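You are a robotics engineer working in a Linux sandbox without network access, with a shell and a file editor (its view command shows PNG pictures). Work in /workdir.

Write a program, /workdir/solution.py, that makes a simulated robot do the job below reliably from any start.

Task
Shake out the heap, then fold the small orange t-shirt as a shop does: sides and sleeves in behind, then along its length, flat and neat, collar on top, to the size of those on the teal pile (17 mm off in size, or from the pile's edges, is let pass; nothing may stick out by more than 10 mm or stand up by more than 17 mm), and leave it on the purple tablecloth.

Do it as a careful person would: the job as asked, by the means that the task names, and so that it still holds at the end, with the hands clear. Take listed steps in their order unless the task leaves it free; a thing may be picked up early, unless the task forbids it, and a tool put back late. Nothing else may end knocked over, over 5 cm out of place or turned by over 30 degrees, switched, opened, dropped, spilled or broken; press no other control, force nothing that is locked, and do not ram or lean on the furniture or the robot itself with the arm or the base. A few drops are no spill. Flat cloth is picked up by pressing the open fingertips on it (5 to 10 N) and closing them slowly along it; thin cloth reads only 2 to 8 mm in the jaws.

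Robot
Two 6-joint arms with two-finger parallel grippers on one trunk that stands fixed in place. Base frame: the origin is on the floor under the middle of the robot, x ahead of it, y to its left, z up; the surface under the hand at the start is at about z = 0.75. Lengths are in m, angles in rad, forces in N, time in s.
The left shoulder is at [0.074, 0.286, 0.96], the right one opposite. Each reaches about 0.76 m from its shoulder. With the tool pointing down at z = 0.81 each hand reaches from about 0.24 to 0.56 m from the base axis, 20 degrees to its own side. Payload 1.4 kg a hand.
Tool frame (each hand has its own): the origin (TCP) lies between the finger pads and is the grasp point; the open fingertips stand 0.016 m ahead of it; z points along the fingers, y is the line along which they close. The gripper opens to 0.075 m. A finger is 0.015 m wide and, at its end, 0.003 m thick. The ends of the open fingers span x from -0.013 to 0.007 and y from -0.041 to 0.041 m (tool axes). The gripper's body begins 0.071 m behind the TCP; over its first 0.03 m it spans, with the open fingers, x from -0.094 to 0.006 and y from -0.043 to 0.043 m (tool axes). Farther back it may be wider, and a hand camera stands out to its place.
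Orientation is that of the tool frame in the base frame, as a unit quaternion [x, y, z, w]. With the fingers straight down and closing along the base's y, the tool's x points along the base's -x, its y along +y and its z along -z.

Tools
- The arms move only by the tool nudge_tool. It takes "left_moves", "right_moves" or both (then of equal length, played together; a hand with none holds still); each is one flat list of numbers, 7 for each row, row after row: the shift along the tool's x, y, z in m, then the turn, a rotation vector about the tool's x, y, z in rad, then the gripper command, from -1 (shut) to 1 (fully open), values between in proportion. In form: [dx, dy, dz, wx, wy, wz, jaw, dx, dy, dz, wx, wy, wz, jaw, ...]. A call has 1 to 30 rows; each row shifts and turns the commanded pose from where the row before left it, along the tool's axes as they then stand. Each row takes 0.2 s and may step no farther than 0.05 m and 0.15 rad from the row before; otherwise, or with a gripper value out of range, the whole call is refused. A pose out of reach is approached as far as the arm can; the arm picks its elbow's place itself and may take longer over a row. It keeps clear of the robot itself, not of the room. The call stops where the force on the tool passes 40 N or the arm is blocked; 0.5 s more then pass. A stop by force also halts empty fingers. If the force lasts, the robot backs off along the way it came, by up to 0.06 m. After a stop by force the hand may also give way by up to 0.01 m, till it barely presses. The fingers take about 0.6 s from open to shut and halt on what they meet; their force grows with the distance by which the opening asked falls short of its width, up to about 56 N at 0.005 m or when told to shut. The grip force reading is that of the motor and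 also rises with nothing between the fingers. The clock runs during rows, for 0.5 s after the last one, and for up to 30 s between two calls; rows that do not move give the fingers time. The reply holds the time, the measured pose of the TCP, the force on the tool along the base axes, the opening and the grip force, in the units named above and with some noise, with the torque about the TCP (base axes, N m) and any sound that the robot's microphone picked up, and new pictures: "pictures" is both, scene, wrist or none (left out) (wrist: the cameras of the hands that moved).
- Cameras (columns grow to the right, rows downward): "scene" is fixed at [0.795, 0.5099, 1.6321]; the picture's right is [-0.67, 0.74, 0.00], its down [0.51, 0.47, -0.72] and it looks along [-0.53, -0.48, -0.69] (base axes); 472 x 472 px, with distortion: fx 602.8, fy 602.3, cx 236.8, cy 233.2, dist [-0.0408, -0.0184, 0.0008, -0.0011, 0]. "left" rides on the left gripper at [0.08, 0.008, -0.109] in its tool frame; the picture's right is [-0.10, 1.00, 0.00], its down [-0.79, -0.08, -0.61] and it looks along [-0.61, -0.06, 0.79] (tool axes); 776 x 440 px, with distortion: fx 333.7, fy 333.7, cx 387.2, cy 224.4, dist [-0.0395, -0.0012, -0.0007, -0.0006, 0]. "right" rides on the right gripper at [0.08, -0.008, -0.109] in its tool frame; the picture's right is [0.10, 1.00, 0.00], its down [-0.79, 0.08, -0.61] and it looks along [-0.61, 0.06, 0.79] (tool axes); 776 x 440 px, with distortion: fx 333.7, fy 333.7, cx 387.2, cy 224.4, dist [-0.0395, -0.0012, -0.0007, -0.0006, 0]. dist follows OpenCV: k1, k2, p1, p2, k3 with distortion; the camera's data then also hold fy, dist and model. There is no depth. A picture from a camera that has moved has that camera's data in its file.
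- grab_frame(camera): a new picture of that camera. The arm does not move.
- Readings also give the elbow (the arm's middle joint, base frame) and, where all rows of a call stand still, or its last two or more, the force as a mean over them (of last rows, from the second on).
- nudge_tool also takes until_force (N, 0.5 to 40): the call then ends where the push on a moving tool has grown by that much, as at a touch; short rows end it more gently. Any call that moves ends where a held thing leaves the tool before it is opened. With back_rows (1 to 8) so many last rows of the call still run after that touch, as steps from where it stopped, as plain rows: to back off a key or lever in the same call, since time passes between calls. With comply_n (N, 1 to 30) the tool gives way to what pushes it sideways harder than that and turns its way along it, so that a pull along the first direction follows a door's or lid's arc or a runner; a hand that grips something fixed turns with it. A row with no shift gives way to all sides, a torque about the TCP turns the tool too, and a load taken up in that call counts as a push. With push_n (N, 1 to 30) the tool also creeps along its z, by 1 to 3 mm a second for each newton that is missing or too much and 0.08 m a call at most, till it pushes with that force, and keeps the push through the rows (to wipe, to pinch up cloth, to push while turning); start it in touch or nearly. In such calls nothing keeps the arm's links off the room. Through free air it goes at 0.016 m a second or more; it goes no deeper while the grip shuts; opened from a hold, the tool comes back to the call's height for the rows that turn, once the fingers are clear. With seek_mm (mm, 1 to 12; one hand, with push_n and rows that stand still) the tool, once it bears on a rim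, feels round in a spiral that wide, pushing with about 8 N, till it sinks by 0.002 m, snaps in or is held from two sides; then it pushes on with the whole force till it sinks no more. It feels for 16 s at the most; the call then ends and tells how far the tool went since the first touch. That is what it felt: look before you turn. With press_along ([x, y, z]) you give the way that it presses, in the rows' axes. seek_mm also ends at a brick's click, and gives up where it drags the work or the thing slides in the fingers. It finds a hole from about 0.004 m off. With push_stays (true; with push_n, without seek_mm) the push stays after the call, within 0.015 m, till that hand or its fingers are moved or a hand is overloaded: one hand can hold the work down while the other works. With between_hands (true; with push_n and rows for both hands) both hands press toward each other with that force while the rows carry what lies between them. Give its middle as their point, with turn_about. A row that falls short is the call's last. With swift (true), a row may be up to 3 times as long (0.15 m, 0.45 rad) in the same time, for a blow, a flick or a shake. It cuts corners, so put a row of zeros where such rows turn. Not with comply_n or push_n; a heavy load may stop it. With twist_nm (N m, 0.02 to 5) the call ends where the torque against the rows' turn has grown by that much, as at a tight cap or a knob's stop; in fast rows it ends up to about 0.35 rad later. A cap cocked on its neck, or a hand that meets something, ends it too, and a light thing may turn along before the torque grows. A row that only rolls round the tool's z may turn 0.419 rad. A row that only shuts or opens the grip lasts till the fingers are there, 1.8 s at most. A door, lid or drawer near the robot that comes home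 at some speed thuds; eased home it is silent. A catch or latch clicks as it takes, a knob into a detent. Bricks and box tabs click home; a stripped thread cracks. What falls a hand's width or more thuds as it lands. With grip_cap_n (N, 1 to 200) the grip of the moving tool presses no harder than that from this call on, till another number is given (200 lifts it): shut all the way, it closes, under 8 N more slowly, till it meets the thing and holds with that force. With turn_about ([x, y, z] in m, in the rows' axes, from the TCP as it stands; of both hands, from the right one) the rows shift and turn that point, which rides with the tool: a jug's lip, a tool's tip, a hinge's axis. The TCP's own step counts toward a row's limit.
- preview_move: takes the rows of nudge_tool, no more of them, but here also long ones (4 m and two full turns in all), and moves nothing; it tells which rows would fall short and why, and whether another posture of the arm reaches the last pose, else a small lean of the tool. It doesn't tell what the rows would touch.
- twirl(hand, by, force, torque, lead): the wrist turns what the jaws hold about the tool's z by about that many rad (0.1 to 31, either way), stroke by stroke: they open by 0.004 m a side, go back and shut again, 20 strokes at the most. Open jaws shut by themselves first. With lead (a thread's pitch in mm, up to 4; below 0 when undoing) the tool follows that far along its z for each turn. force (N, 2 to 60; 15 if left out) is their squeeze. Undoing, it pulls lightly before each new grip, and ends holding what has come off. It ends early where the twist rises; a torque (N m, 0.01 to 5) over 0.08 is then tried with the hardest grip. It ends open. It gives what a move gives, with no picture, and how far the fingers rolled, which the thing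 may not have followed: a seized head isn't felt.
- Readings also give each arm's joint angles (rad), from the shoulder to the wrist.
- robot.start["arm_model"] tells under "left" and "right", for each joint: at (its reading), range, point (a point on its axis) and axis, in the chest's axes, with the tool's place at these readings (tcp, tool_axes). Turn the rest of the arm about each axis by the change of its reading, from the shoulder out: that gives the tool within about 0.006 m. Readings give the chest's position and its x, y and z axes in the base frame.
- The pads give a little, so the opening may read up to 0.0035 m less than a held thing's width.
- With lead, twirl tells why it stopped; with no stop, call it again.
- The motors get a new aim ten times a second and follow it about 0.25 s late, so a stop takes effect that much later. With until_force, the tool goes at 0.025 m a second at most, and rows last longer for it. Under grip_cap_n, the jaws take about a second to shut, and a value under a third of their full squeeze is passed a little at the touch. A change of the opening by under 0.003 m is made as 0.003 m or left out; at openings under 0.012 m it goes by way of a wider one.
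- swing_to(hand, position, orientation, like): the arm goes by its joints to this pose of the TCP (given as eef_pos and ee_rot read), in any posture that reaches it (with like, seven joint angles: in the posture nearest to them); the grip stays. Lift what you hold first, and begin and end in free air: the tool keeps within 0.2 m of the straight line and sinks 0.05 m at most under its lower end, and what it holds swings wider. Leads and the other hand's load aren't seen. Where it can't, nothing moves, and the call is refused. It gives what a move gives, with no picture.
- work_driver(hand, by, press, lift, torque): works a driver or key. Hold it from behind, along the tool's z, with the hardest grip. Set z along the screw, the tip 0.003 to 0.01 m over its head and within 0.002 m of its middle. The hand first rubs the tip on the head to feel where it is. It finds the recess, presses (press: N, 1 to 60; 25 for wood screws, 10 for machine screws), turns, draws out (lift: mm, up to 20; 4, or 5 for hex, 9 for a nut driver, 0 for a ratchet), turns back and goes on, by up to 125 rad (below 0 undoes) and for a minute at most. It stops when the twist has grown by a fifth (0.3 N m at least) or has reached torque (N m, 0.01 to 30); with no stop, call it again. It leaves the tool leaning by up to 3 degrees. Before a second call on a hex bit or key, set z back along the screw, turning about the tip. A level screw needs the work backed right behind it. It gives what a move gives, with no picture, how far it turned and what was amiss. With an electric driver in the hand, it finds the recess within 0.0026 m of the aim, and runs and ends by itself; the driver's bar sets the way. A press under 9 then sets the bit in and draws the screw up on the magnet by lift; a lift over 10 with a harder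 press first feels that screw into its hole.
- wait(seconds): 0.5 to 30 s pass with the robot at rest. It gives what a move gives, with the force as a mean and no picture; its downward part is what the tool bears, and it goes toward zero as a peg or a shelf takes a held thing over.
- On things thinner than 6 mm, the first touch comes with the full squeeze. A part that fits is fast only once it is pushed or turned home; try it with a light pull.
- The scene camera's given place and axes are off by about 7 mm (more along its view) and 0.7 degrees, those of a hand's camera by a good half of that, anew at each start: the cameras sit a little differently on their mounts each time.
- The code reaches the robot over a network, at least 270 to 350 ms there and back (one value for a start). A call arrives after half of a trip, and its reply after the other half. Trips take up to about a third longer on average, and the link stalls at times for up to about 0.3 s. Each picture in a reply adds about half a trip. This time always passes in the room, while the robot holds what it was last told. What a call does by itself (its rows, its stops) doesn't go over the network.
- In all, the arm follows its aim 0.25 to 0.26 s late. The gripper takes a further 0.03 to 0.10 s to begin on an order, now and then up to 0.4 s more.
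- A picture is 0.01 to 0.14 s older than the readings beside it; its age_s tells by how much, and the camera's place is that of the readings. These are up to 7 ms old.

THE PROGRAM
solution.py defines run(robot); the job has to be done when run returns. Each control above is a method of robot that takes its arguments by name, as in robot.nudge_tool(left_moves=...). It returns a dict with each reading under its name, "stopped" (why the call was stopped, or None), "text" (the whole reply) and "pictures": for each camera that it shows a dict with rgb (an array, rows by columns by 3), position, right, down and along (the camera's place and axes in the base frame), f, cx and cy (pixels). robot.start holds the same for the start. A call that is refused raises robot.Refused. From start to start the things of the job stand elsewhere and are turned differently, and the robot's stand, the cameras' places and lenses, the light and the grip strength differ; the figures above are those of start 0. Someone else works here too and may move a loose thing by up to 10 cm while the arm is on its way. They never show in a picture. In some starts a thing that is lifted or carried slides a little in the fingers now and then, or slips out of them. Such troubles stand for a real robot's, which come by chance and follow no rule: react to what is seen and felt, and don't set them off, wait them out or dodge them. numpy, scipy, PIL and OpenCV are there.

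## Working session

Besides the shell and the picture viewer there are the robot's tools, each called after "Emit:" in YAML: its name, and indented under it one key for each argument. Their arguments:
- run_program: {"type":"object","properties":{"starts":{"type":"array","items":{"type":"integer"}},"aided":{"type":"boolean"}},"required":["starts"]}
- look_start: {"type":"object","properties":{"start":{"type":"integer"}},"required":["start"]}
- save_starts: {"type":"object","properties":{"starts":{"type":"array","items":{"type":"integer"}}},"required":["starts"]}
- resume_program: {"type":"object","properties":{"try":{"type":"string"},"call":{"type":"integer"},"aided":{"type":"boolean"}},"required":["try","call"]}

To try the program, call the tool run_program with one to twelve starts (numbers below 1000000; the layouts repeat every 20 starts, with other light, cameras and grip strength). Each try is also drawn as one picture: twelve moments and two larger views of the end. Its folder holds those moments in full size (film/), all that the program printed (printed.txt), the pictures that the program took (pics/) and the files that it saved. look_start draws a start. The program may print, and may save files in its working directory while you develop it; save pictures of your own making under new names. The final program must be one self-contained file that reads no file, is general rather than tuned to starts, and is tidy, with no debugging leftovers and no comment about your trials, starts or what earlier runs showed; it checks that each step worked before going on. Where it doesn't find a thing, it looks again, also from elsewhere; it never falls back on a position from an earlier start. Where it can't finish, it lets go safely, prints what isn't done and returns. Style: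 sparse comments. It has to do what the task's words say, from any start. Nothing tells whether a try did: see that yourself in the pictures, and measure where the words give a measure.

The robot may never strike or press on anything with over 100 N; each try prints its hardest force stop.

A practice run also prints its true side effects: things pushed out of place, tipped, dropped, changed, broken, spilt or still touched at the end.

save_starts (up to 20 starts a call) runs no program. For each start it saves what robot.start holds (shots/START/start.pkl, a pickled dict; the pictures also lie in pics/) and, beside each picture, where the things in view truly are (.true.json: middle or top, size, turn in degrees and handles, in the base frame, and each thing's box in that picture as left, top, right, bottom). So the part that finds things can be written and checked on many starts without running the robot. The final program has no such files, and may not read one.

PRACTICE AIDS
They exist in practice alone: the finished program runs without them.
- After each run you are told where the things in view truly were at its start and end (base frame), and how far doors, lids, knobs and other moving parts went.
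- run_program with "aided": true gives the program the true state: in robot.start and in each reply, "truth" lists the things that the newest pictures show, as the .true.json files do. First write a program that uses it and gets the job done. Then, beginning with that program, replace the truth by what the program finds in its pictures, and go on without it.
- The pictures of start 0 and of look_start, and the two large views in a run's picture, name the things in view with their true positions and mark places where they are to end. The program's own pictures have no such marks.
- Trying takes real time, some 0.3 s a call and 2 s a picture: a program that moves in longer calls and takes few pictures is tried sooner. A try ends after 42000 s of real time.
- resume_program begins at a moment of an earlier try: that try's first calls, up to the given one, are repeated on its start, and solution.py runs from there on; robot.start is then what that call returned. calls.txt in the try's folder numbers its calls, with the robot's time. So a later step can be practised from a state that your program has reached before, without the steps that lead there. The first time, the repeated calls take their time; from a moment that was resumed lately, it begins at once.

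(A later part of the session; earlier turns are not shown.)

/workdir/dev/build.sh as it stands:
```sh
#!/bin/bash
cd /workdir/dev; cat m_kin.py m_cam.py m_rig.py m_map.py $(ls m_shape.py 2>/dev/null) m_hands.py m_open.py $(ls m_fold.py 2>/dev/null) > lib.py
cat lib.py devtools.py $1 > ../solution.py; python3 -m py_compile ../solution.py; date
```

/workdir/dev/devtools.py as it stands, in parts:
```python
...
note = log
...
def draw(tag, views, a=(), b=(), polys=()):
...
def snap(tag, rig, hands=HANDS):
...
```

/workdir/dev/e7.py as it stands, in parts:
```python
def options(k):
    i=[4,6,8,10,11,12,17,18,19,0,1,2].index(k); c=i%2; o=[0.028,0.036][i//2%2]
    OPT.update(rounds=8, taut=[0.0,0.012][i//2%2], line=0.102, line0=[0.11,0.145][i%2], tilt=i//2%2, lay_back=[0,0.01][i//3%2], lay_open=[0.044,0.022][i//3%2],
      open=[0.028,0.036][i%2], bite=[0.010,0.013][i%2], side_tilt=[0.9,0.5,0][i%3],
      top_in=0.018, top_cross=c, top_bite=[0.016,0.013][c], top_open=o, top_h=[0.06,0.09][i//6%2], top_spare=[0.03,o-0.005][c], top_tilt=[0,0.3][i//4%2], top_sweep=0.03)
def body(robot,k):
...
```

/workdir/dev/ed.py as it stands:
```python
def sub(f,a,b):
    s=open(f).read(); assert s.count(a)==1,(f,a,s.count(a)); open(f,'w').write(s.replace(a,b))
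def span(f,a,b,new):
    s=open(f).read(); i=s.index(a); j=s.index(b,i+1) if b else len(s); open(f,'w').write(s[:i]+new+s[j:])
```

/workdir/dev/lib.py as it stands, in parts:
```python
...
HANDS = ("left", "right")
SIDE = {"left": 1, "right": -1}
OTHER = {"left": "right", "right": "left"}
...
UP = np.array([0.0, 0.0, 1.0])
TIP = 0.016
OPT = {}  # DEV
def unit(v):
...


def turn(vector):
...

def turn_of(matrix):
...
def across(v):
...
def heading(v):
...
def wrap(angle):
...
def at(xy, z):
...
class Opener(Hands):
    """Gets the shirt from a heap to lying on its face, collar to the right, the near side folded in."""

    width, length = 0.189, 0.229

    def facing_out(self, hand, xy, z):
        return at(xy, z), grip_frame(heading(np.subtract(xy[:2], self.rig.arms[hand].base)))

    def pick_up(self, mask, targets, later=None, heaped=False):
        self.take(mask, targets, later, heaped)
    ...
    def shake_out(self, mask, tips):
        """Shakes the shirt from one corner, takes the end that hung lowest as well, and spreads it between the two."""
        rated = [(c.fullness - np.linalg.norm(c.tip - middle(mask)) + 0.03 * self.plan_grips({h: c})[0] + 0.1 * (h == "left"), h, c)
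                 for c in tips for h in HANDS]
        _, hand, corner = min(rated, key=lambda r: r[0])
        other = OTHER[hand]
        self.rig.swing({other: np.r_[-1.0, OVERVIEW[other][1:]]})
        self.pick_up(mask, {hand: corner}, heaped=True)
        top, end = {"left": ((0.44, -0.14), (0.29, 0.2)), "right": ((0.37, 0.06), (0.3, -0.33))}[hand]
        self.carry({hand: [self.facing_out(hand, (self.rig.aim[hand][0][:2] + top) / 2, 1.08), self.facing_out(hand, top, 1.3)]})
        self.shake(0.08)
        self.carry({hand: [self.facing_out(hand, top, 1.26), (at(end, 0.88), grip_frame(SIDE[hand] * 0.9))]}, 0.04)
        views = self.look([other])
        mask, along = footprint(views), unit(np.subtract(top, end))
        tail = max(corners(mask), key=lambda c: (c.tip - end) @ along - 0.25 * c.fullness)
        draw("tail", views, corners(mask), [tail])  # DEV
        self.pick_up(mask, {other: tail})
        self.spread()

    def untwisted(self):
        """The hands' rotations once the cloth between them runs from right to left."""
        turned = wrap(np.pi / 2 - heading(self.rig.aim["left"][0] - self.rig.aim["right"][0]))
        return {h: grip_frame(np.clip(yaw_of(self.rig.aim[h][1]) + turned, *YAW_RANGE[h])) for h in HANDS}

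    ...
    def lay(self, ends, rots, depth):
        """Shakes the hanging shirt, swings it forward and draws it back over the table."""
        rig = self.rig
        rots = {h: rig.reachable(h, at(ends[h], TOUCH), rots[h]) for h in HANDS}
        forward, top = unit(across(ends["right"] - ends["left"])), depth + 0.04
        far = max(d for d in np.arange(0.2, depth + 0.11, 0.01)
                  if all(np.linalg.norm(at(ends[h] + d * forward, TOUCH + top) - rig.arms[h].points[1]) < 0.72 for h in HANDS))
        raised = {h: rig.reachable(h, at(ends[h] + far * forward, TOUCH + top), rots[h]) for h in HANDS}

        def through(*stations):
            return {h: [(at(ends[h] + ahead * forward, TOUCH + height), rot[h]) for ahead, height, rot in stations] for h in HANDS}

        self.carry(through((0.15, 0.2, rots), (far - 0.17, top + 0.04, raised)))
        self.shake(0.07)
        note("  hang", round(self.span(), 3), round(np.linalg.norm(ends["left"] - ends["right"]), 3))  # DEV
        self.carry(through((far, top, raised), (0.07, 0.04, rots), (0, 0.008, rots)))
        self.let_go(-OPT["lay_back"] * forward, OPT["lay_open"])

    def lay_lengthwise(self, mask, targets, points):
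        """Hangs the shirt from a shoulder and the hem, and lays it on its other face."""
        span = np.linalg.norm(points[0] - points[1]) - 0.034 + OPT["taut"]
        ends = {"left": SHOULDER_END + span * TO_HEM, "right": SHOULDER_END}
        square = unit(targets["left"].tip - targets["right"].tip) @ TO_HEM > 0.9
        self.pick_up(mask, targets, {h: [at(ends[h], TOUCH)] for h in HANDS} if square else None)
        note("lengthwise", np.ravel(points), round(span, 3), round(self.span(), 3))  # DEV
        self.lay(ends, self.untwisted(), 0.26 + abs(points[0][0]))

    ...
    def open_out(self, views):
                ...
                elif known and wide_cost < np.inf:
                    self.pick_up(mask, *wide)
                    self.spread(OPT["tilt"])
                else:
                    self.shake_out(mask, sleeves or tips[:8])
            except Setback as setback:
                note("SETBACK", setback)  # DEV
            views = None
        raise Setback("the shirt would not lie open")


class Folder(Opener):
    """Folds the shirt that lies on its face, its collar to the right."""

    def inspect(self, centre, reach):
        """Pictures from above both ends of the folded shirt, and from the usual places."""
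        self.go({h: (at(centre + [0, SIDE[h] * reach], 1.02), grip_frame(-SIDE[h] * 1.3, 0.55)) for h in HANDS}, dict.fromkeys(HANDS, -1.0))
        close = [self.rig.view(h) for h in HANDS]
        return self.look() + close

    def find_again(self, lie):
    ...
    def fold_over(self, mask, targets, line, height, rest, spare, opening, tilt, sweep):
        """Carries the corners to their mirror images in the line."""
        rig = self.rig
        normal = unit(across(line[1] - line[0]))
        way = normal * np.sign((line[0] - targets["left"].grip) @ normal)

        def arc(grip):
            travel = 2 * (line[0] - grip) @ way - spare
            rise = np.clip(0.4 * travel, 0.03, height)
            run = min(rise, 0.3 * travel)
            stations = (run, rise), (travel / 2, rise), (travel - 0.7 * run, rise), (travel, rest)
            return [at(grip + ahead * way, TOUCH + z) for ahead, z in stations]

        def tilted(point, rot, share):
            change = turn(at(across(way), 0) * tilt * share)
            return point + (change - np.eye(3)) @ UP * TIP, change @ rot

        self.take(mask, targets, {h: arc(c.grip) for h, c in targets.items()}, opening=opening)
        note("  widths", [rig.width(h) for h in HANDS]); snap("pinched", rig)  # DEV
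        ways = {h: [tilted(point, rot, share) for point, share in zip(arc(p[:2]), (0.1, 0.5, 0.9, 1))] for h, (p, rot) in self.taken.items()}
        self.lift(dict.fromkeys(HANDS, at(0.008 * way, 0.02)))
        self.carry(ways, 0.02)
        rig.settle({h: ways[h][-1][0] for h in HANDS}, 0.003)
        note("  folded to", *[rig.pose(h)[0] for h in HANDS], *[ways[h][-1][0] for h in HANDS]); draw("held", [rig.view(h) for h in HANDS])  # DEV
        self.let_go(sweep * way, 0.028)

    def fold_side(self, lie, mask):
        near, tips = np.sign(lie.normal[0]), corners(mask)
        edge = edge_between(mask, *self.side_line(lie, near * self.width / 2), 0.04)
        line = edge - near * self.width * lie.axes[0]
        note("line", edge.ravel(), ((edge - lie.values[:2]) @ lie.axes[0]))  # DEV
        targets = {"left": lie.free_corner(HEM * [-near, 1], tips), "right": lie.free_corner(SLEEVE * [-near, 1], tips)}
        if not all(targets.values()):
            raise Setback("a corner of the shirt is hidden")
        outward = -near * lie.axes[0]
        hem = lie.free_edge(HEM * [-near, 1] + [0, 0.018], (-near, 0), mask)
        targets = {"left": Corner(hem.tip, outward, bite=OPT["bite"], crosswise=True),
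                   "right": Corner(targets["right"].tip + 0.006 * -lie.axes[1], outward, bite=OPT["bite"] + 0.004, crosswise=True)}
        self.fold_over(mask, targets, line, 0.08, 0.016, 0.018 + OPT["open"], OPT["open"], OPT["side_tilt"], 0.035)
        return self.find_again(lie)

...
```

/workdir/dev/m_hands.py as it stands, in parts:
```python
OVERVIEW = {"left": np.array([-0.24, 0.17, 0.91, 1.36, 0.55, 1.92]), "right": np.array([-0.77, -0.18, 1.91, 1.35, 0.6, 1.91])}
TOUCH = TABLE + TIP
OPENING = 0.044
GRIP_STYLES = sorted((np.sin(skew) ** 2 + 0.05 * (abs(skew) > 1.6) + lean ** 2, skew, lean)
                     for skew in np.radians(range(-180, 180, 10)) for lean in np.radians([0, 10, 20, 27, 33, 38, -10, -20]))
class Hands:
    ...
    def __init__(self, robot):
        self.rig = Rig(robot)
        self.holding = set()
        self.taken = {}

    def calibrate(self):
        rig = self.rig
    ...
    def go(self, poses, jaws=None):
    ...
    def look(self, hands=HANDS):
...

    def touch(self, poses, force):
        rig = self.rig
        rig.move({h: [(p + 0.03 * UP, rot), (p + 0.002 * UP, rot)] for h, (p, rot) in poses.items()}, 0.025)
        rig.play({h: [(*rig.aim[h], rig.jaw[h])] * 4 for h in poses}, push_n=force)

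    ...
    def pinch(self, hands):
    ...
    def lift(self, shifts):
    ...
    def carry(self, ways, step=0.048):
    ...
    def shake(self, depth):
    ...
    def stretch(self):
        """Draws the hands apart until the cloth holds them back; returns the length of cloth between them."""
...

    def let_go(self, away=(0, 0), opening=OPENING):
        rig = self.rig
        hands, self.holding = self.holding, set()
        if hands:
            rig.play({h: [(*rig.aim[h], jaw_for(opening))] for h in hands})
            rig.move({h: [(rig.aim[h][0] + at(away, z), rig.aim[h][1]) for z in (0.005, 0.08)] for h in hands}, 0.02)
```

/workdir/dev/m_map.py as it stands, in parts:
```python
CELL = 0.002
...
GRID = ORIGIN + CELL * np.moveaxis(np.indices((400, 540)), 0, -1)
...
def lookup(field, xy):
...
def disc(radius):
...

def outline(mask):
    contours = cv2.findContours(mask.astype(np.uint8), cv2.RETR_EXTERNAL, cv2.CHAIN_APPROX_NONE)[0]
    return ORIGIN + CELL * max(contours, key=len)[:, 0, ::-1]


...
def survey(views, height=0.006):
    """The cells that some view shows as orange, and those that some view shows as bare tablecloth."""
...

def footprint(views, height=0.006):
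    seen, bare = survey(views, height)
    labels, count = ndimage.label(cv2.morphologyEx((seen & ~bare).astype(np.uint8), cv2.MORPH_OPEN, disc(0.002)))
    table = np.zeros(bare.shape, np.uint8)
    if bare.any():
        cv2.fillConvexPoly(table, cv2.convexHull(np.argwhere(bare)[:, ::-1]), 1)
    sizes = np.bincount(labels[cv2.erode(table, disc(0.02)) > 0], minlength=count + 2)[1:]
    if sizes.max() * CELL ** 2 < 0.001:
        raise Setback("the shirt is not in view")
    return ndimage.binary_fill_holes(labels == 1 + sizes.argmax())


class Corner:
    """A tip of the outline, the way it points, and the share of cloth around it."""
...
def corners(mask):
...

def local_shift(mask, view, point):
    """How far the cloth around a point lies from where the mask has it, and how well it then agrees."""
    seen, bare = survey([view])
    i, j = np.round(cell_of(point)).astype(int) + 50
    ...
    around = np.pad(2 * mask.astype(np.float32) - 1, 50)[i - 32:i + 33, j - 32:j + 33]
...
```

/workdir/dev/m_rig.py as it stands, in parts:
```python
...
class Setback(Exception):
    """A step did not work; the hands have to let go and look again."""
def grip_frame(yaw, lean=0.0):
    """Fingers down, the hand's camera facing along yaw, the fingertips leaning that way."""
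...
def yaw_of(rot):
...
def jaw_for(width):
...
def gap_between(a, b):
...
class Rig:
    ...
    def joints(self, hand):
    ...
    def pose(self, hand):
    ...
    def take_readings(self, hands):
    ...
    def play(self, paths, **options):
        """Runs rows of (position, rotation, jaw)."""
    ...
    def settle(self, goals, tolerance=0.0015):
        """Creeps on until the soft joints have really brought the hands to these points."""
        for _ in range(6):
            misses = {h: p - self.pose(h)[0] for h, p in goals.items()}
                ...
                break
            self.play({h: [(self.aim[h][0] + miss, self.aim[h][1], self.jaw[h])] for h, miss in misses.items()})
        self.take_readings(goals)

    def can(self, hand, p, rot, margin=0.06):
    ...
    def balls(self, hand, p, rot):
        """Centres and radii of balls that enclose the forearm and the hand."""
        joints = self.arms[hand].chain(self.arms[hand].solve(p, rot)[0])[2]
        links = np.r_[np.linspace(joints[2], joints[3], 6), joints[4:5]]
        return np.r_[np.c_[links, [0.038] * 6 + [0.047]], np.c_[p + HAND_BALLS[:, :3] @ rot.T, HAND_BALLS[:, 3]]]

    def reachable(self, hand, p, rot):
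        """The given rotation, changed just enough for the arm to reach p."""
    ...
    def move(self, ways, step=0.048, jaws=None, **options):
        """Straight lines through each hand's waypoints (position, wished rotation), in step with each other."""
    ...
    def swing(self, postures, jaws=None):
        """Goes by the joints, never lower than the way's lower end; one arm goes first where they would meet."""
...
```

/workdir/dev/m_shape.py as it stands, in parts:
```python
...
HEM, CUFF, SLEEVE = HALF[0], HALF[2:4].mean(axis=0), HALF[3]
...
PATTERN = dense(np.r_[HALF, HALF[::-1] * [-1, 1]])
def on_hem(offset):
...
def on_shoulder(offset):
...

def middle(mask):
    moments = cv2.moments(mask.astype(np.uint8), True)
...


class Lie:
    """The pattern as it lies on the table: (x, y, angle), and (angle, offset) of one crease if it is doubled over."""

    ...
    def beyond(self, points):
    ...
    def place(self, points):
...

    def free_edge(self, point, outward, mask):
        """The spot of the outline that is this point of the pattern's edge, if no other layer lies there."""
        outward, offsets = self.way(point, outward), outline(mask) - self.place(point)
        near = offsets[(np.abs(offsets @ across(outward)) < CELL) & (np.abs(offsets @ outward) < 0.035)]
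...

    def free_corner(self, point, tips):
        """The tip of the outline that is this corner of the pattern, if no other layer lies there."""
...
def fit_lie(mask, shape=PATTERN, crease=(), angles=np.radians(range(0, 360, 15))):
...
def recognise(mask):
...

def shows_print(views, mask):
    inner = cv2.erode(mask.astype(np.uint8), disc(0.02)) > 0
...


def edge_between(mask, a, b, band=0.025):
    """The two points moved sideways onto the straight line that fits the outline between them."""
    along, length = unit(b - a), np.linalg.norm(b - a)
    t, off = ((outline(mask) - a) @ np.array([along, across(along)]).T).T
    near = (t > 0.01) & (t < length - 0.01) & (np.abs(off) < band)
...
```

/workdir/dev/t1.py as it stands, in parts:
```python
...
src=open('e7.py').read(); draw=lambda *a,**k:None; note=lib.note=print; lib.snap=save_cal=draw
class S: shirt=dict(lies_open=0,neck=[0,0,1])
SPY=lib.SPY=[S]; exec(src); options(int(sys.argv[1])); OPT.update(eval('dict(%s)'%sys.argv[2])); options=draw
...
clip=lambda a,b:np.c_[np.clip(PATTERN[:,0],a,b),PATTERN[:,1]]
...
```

```bash
cd /workdir/dev; mkdir -p old13; cp m_*.py e7.py t1.py old13/; python3 - <<'E'
from ed import *
sub('m_rig.py','''        """Centres and radii of balls that enclose the forearm and the hand."""''','''        """Centres and radii of balls that enclose the arm and the hand."""''')
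sub('m_rig.py','''np.r_[np.linspace(joints[2], joints[3], 6), joints[4:5]]''','''np.r_[np.linspace(joints[1], joints[2], 6), np.linspace(joints[2], joints[3], 6), joints[4:5]]''')
sub('m_rig.py','''[0.038] * 6 + [0.047]''','''[0.042] * 6 + [0.038] * 6 + [0.047]''')
sub('m_rig.py','''for h, miss in misses.items()})
        self.take_readings(goals)
''','''for h, miss in misses.items()})
''')
sub('m_rig.py','for _ in range(6):','for _ in range(2):')
span('m_map.py','def footprint(','    labels, count = ndimage.label(cv2','''def footprint(seen, bare):
''')
span('m_map.py','def local_shift(','def local_shift(mask, view, point):' if 0 else '    """How far the cloth','''class Sight:
    """What a set of views shows: the shirt's footprint, its tips, and the room beside other things."""

    def __init__(self, views):
        self.views = views
        seen, bare = survey(views)
        self.mask = footprint(seen, bare)
        self.tips, self.middle, self.border = corners(self.mask), middle(self.mask), outline(self.mask)
        others = ~(seen | bare | self.mask) & (GRID[..., 0] > 0.3)
        self.room = CELL * ndimage.distance_transform_edt(1 - cv2.morphologyEx(others.astype(np.uint8), cv2.MORPH_OPEN, disc(0.012)))
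        self.printed = np.sum((cv2.erode(self.mask.astype(np.uint8), disc(0.02)) > 0) & ~seen) * CELL ** 2 > 0.0006


def local_shift(mask, view, point):
''')
s=open('m_shape.py').read(); i=s.index('def middle('); j=s.index('class Lie:'); mid=s[i:j]; open('m_shape.py','w').write(s[:i]+s[j:])
sub('m_map.py','def outline(',mid+'def outline(')
span('m_shape.py','def shows_print(','def edge_between(','')
span('m_hands.py','    def options(','    def touch(','''    def look_closely(self, centre, reach=0.15):
        centre, views = np.clip(centre, [0.31, -0.25], [0.4, 0.15]), []
        for ahead in (-0.07, 0.09):
            self.go({h: (at(centre + [ahead, SIDE[h] * reach], 1.02), grip_frame(-SIDE[h] * np.pi / 2, 0.05)) for h in HANDS},
                    dict.fromkeys(HANDS, -1.0))
            views += [self.rig.view(h) for h in HANDS]
        return views

    def options(self, hand, corner, later):
        """The best ways to set the fingers on a corner: cost, and the poses there, above it and later on."""
        rig, p, found = self.rig, at(corner.grip, TOUCH), []
        if lookup(self.sight.room, p)[0] < 0.035:
            return []
        for cost, skew, lean in GRIP_STYLES:
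            rot = grip_frame(corner.yaw + skew, lean)
            poses = [(p, rot), (p + 0.08 * UP, rot)]
            if len(found) < 30 and all(rig.can(hand, *pose, 0.08) for pose in poses):
                wished = poses + (later(hand, p, rot) if later else [])
                try:
                    poses = [(q, rig.reachable(hand, q, r)) for q, r in wished]
                except Setback:
                    continue
                found.append((cost + max(turn_of(a[1].T @ b[1]) ** 2 @ [1, 0.5, 2] for a, b in zip(poses, wished)), poses))
        return found

    def plan_grips(self, targets, later=None):
        rig = self.rig
        options = [[(cost, poses[0], np.array([rig.balls(h, *pose) for pose in poses]))
                    for cost, poses in self.options(h, corner, later)] for h, corner in targets.items()]
        options += [[(0, None, rig.balls(h, *rig.aim[h]))] for h in self.holding]
        best = np.inf, None
        for choice in itertools.product(*options):
            costs, poses, balls = zip(*choice)
            gap = gap_between(*balls) if len(balls) == 2 else 1
            cost = sum(costs) + 25 * max(0, 0.04 - gap)
            if gap > 0.02 and cost < best[0]:
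                best = cost, dict(zip(targets, poses))
        return best

    def take(self, targets, later=None, heaped=False, opening=OPENING):
        poses = self.plan_grips(targets, later)[1]
        if poses is None:
            raise Setback("the shirt is out of reach")
        hover = 0.12 if heaped else 0.08
        self.go({h: (p + hover * UP, rot) for h, (p, rot) in poses.items()}, dict.fromkeys(poses, jaw_for(opening)))
        for hand, (p, rot) in poses.items():
            view = self.rig.view(hand)
            shift, agreement = local_shift(self.sight.mask, view, targets[hand].tip)
            note("  hover", hand, p[:2], shift, round(agreement, 2), "yaw", round(np.degrees(heading(-rot[:, 0]))), "out", round(np.degrees(heading(targets[hand].outward))), "lean", round(np.degrees(np.arcsin(-rot[2, 0]))))  # DEV
            if heaped:
                agreement = 1 - lookup(survey([view])[1], p)[0]
            if agreement < 0.65:
                raise Setback("the shirt is no longer where it was seen")
            if len(self.sight.views) <= 2:
                poses[hand] = p + at(shift, 0), rot
        self.taken.update(poses)
        self.holding |= set(poses)
        self.touch(poses, 6)
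        self.pinch(poses)

''')
span('m_hands.py','    def let_go(',None,'''    def let_go(self, away=None, opening=OPENING):
        rig = self.rig
        hands, self.holding = self.holding, set()
        if hands:
            rig.play({h: [(*rig.aim[h], jaw_for(opening))] for h in hands})
            rig.move({h: [(rig.aim[h][0] + at(away[h] if away else (0, 0), z), rig.aim[h][1]) for z in (0.005, 0.08)] for h in hands}, 0.02)
            rig.take_readings(hands)

    def put_down(self):
        """Lowers whatever still hangs from the hands onto the middle of the table, and opens them."""
        aims = {h: self.rig.aim[h] for h in self.holding}
        try:
            if any(p[2] > TOUCH + 0.1 for p, _ in aims.values()):
                shift = np.array([0.34, -0.08, 0]) - np.mean([p for p, _ in aims.values()], axis=0)
                self.rig.move({h: [(at(p + shift, z), rot) for z in (p[2], TOUCH + 0.06)] for h, (p, rot) in aims.items()}, 0.03)
        finally:
            self.let_go()
''')
sub('m_hands.py','''        self.taken = {}
''','''        self.taken = {}
        self.sight = None
''')
E
cat > m_open.py <<'E'


WIDE_ENDS = np.array([[0.245, 0.03], [0.28, -0.43]])
YAW_RANGE = {"left": (-1.8, 1.0), "right": (-1.6, 1.6)}
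SHOULDER_END, TO_HEM = np.array([0.235, -0.195]), unit([0.03, 1])


class Opener(Hands):
    """Gets the shirt from a heap to lying on its face, collar to the right, the near side folded in."""

    width, length = 0.189, 0.229

    def __init__(self, robot):
        super().__init__(robot)
        self.tried = []

    def facing_out(self, hand, xy, z):
        return at(xy, z), grip_frame(heading(np.subtract(xy[:2], self.rig.arms[hand].base)))

    def pick_up(self, targets, later=None, heaped=False):
        self.tried += [c.tip for c in targets.values()]
        self.take(targets, later, heaped)
        self.lift(dict.fromkeys(targets, 0.04 * UP))
        self.tried = []

    def effort(self, targets):
        """How awkward these grips are; those that have just failed count for more."""
        failures = max(sum(np.linalg.norm(c.tip - tip) < 0.025 for tip in self.tried) for c in targets.values())
        return self.plan_grips(targets)[0] + 3 * failures if failures < 2 else np.inf

    def shake_out(self, preferred):
        """Shakes the shirt from one corner, takes the end that hung lowest as well, and spreads it between the two."""
        rated = [(c.fullness - np.linalg.norm(c.tip - self.sight.middle) - 0.3 * (c in preferred) + 0.03 * self.effort({h: c})
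                  + 0.1 * (h == "left"), h, c) for c in self.sight.tips[:8] for h in HANDS]
        rating, hand, corner = min(rated, key=lambda r: r[0], default=(np.inf, None, None))
        if rating == np.inf:
            self.tried = []
            raise Setback("no corner of the shirt can be gripped")
        other = OTHER[hand]
        self.rig.swing({other: np.r_[-1.0, OVERVIEW[other][1:]]})
        self.pick_up({hand: corner}, heaped=True)
        top, end = {"left": ((0.44, -0.14), (0.31, 0.2)), "right": ((0.38, 0.06), (0.33, -0.33))}[hand]
        self.carry({hand: [self.facing_out(hand, (self.rig.aim[hand][0][:2] + top) / 2, 1.08), self.facing_out(hand, top, 1.3)]})
        self.shake(0.08)
        self.carry({hand: [self.facing_out(hand, top, 1.26), (at(end, 0.88), grip_frame(SIDE[hand] * 0.9))]}, 0.04)
        self.sight, along = Sight(self.look([other])), unit(np.subtract(top, end))
        tails = sorted(self.sight.tips, key=lambda c: 0.25 * c.fullness - (c.tip - end) @ along)[:3]
        tail = next((c for c in tails if self.effort({other: c}) < np.inf), None)
        draw("tail", self.sight.views, self.sight.tips, [tail] if tail else [])  # DEV
        if tail is None:
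            raise Setback("the shirt's other end is out of reach")
        self.pick_up({other: tail})
        self.spread()

    def untwisted(self):
        """The hands' rotations once the cloth between them runs from right to left."""
        turned = wrap(np.pi / 2 - heading(self.rig.aim["left"][0] - self.rig.aim["right"][0]))
        return {h: grip_frame(np.clip(yaw_of(self.rig.aim[h][1]) + turned, *YAW_RANGE[h])) for h in HANDS}

    def spread(self, tilt=0):
        centre, line, rots = WIDE_ENDS.mean(axis=0), unit(WIDE_ENDS[0] - WIDE_ENDS[1]), self.untwisted()
        if tilt:
            self.carry({"left": [(np.array([0.42, -0.04, 1.33]), rots["left"])], "right": [(np.array([0.36, -0.27, 0.98]), rots["right"])]})
            self.shake(0.07)
        self.carry({h: [(at(centre + [0.12, 0] + SIDE[h] * min(self.span(), 0.43) / 2 * line, 1.05), rots[h])] for h in HANDS})
        span = self.stretch()
        note("span", round(span, 3))  # DEV
        self.lay({h: centre + SIDE[h] * span / 2 * line for h in HANDS}, rots, 0.33)

    def lay(self, ends, rots, depth):
        """Shakes the hanging shirt, swings it forward and draws it back over the table."""
        rig = self.rig
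        rots = {h: rig.reachable(h, at(ends[h], TOUCH), rots[h]) for h in HANDS}
        forward, top = unit(across(ends["right"] - ends["left"])), depth + 0.04
        far = max(d for d in np.arange(0.2, depth + 0.11, 0.01)
                  if all(np.linalg.norm(at(ends[h] + d * forward, TOUCH + top) - rig.arms[h].points[1]) < 0.72 for h in HANDS))
        raised = {h: rig.reachable(h, at(ends[h] + far * forward, TOUCH + top), rots[h]) for h in HANDS}

        def through(*stations):
            return {h: [(at(ends[h] + ahead * forward, TOUCH + height), rot[h]) for ahead, height, rot in stations] for h in HANDS}

        self.carry(through((0.15, 0.2, rots), (far - 0.17, top + 0.04, raised)))
        self.shake(0.07)
        note("  hang", round(self.span(), 3), round(np.linalg.norm(ends["left"] - ends["right"]), 3))  # DEV
        self.carry(through((far, top, raised), (0.07, 0.04, rots), (0, 0.008, rots)))
        self.let_go(dict.fromkeys(HANDS, -OPT["lay_back"] * forward), OPT["lay_open"])

    def lay_lengthwise(self, targets, points):
        """Hangs the shirt from a shoulder and the hem, and lays it on its other face."""
        span = np.linalg.norm(points[0] - points[1]) - 0.034 + OPT["taut"]
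        ends = {"left": SHOULDER_END + span * TO_HEM, "right": SHOULDER_END}
        square = unit(targets["left"].tip - targets["right"].tip) @ TO_HEM > 0.9
        self.pick_up(targets, lambda hand, _, rot: [(at(ends[hand], TOUCH), rot)] if square else [])
        note("lengthwise", np.ravel(points), round(span, 3), round(self.span(), 3))  # DEV
        self.lay(ends, self.untwisted(), 0.26 + abs(points[0][0]))

    def lengthwise_grips(self, lie):
        """Pairs of a shoulder and the hem below it: effort, grips, and their points in the pattern."""
        for side in (1, -1):
            top, hem = on_shoulder(side * (self.width / 2 + 0.011)), on_hem(side * (self.width / 2 + 0.007))
            low = lie.free_edge(hem, (0, -1), self.sight.border)
            if not low:
                top, hem = on_shoulder(side * 0.145), HEM * [side, 1]
                low = lie.free_corner(hem, self.sight.tips)
            shoulder = lie.free_edge(top, (0, 1), self.sight.border)
            if shoulder and low and across(shoulder.tip - low.tip) @ (low.tip - self.sight.middle) > 0:
                targets = {"left": low, "right": shoulder}
                yield self.effort(targets), targets, (top, hem)

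    def diagonal_grips(self, lie):
        tips = self.sight.tips
        for side in (1, -1):
            targets = {"left": lie.free_corner(HEM * [side, 1], tips), "right": lie.free_corner(SLEEVE * [-side, 1], tips)}
            if all(targets.values()) and abs(lie.beyond(HEM * [side, 1])) > 0.06:
                yield self.effort(targets), targets

    def open_out(self, views=None):
        shaken = creased = False
        for _ in range(OPT.get("rounds", 12)):
            try:
                self.put_down()
                self.sight = Sight(views or self.look())
                lie = recognise(self.sight.mask)
                note("look", round(lie.match, 3), "creased", lie.creased, "print", self.sight.printed, "open", SPY[0].shirt["lies_open"], lie.values)  # DEV
                draw("look", self.sight.views, self.sight.tips, polys=[lie.place(PATTERN)])  # DEV
                known, lengthwise = shaken and lie.match > 0.84, abs(lie.normal[0]) > 0.98
                if creased and lengthwise and lie.match > 0.94 and not self.sight.printed:
                    return lie
                creased = False
                if _ == OPT["rounds"] - 1: break  # DEV
                effort, *grips = min(self.lengthwise_grips(lie) if known else [], key=lambda g: g[0], default=(np.inf,))
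                wide_effort, *wide = min(self.diagonal_grips(lie) if known else [], key=lambda g: g[0], default=(np.inf,))
                if effort < np.inf:
                    self.lay_lengthwise(*grips)
                    creased = lengthwise
                elif wide_effort < np.inf:
                    self.pick_up(*wide)
                    self.spread(OPT["tilt"])
                else:
                    if not views and lie.match < 0.75:
                        self.sight = Sight(self.sight.views + self.look_closely(self.sight.middle))
                    self.shake_out([lie.free_corner(SLEEVE * [s, 1], self.sight.tips) for s in (1, -1) if lie.match > 0.78])
                    shaken = True
            except Setback as setback:
                note("SETBACK", setback)  # DEV
            views = None
        raise Setback("the shirt would not lie open")
E
cat > m_fold.py <<'E'


class Folder(Opener):
    """Folds the shirt that lies on its face, its collar to the right."""

    def find_again(self, lie):
        close = self.look_closely(lie.place([0, -0.21]), 0.17)
        self.sight = Sight(self.look() + close)
        shape = np.c_[np.clip(PATTERN[:, 0], -self.width / 2, self.width / 2), PATTERN[:, 1]]
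        lie = fit_lie(self.sight.mask, shape, angles=lie.values[2] + np.linspace(-0.6, 0.6, 9))
        note("again", round(lie.match, 3), lie.values)  # DEV
        draw("fold", self.sight.views, polys=[lie.place(lie.shape)])  # DEV
        return lie

    def side_line(self, lie, offset):
        return lie.values[:2] + np.array([[offset, HEM[1]], [offset, -0.03]]) @ lie.axes

    def fold_over(self, targets, line, height, rest, spare, opening, tilt, twist, sweep):
        """Carries the corners to their mirror images in the line."""
        rig = self.rig
        normal = unit(across(line[1] - line[0]))
        way = normal * np.sign((line[0] - targets["left"].grip) @ normal)

        def arc(hand, p, rot):
            travel = 2 * (line[0] - p[:2]) @ way - spare[hand]
            rise = np.clip(0.4 * travel, 0.03, height)
            run, poses = min(rise, 0.3 * travel), []
            sideways = targets[hand].outward @ across(way)
            start = p[:2] - sideways * OPT["gather"] * across(way)
            for ahead, z, share in (run, rise, 0.1), (travel / 2, rise, 0.5), (travel - 0.7 * run, rise, 0.9), (travel, rest, 1):
                change = turn(at(across(way), 0) * tilt[hand] * share) @ turn(UP * np.arcsin(sideways) * twist[hand] * share)
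                poses.append((at(start + ahead * way, TOUCH + z) + (rot - change @ rot)[:, 2] * TIP, change @ rot))
            return poses

        self.take(targets, arc, opening=opening)
        note("  widths", [rig.width(h) for h in HANDS]); snap("pinched", rig)  # DEV
        ways = {h: arc(h, *self.taken[h]) for h in HANDS}
        self.lift({h: (ways[h][0][0] - self.taken[h][0]) * [0.15, 0.15, 0] + 0.02 * UP - OPT["gather"] * at(across(way), 0) * (targets[h].outward @ across(way)) for h in HANDS})
        self.carry(ways, 0.02)
        rig.settle({h: ways[h][-1][0] for h in HANDS}, 0.003)
        note("  folded to", *[rig.pose(h)[0] for h in HANDS], *[ways[h][-1][0] for h in HANDS]); draw("held", [rig.view(h) for h in HANDS])  # DEV
        self.let_go(dict.fromkeys(HANDS, sweep * way), 0.028)

    def fold_side(self, lie):
        near = np.sign(lie.normal[0])
        edge = edge_between(self.sight.border, *self.side_line(lie, near * self.width / 2), 0.04)
        outward = -near * lie.axes[0]
        note("line", edge.ravel(), ((edge - lie.values[:2]) @ lie.axes[0]))  # DEV
        hem = lie.free_edge(HEM * [-near, 1] + [0, 0.018], (-near, 0), self.sight.border)
        cuff = lie.free_corner(SLEEVE * [-near, 1], self.sight.tips)
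        if not hem or not cuff:
            raise Setback("a corner of the shirt is hidden")
        targets = {"left": Corner(hem.tip, outward, bite=OPT["bite"], crosswise=True),
                   "right": Corner(cuff.tip - 0.006 * lie.axes[1], outward, bite=OPT["bite"] + 0.004, crosswise=True)}
        self.fold_over(targets, edge + self.width * outward, 0.08, 0.016, dict(zip(HANDS, OPT["spare"])), OPT["open"],
                       dict(zip(HANDS, OPT["side_tilt"])), dict.fromkeys(HANDS, 0), 0.035)
        return edge + (self.width - 0.016) * outward

    def fold_length(self, lie):
        border = self.sight.border
        edges = sorted((edge_between(border, *self.side_line(lie, s * self.width / 2)) for s in (1, -1)), key=lambda e: e[0, 0])
        along = unit(sum(e[1] - e[0] for e in edges))
        top = np.max(border @ along)
        note("edges", np.ravel(edges), "widths", np.linalg.norm(edges[0] - edges[1], axis=1), "len", np.ptp(border @ along))  # DEV
        targets = {}
        for hand, edge, other in zip(HANDS, edges, edges[::-1]):
            inward = unit(other[1] - edge[1])
            lane = border[np.abs((border - edge[1]) @ inward - OPT["top_in"]) < 0.003]
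            outward = unit(along - OPT["top_skew"] * inward)
            targets[hand] = Corner(lane[np.argmax(lane @ along)], outward, bite=OPT["top_bite"], crosswise=True)
        line = np.array([e[1] + (top - self.length - e[1] @ along) * along for e in edges])
        note("line", line.ravel())  # DEV
        self.fold_over(targets, line, OPT["top_h"], 0.018, dict.fromkeys(HANDS, OPT["top_spare"]), OPT["top_open"],
                       dict(zip(HANDS, OPT["top_tilt"])), dict(zip(HANDS, OPT["top_twist"])), OPT["top_sweep"])
        return line

    def pat(self, hand, points, direction, height=0.008):
        """Presses lightly with both open fingertips, which stand along the direction."""
        rig = self.rig
        outward = points[0] - rig.arms[hand].base
        rot = grip_frame(heading(across(direction) * np.sign(across(direction) @ outward)))
        self.go({hand: (at(points[0], TOUCH + 0.06), rot)}, {hand: 1.0})
        rig.take_readings([hand])
        rig.move({hand: [(at(p, TOUCH + z), rot) for p in points for z in (0.055, height, height - 0.004, 0.055)]}, 0.012)
E
python3 - <<'E'
from ed import *
sub('m_shape.py','def free_edge(self, point, outward, mask):','def free_edge(self, point, outward, border):')
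sub('m_shape.py','outline(mask) - self.place(point)','border - self.place(point)')
sub('m_shape.py','def edge_between(mask, a','def edge_between(border, a')
sub('m_shape.py','((outline(mask) - a)','((border - a)')
E
grep -n "largest" m_*.py
```

```text
m_map.py:25:def largest(mask):
```

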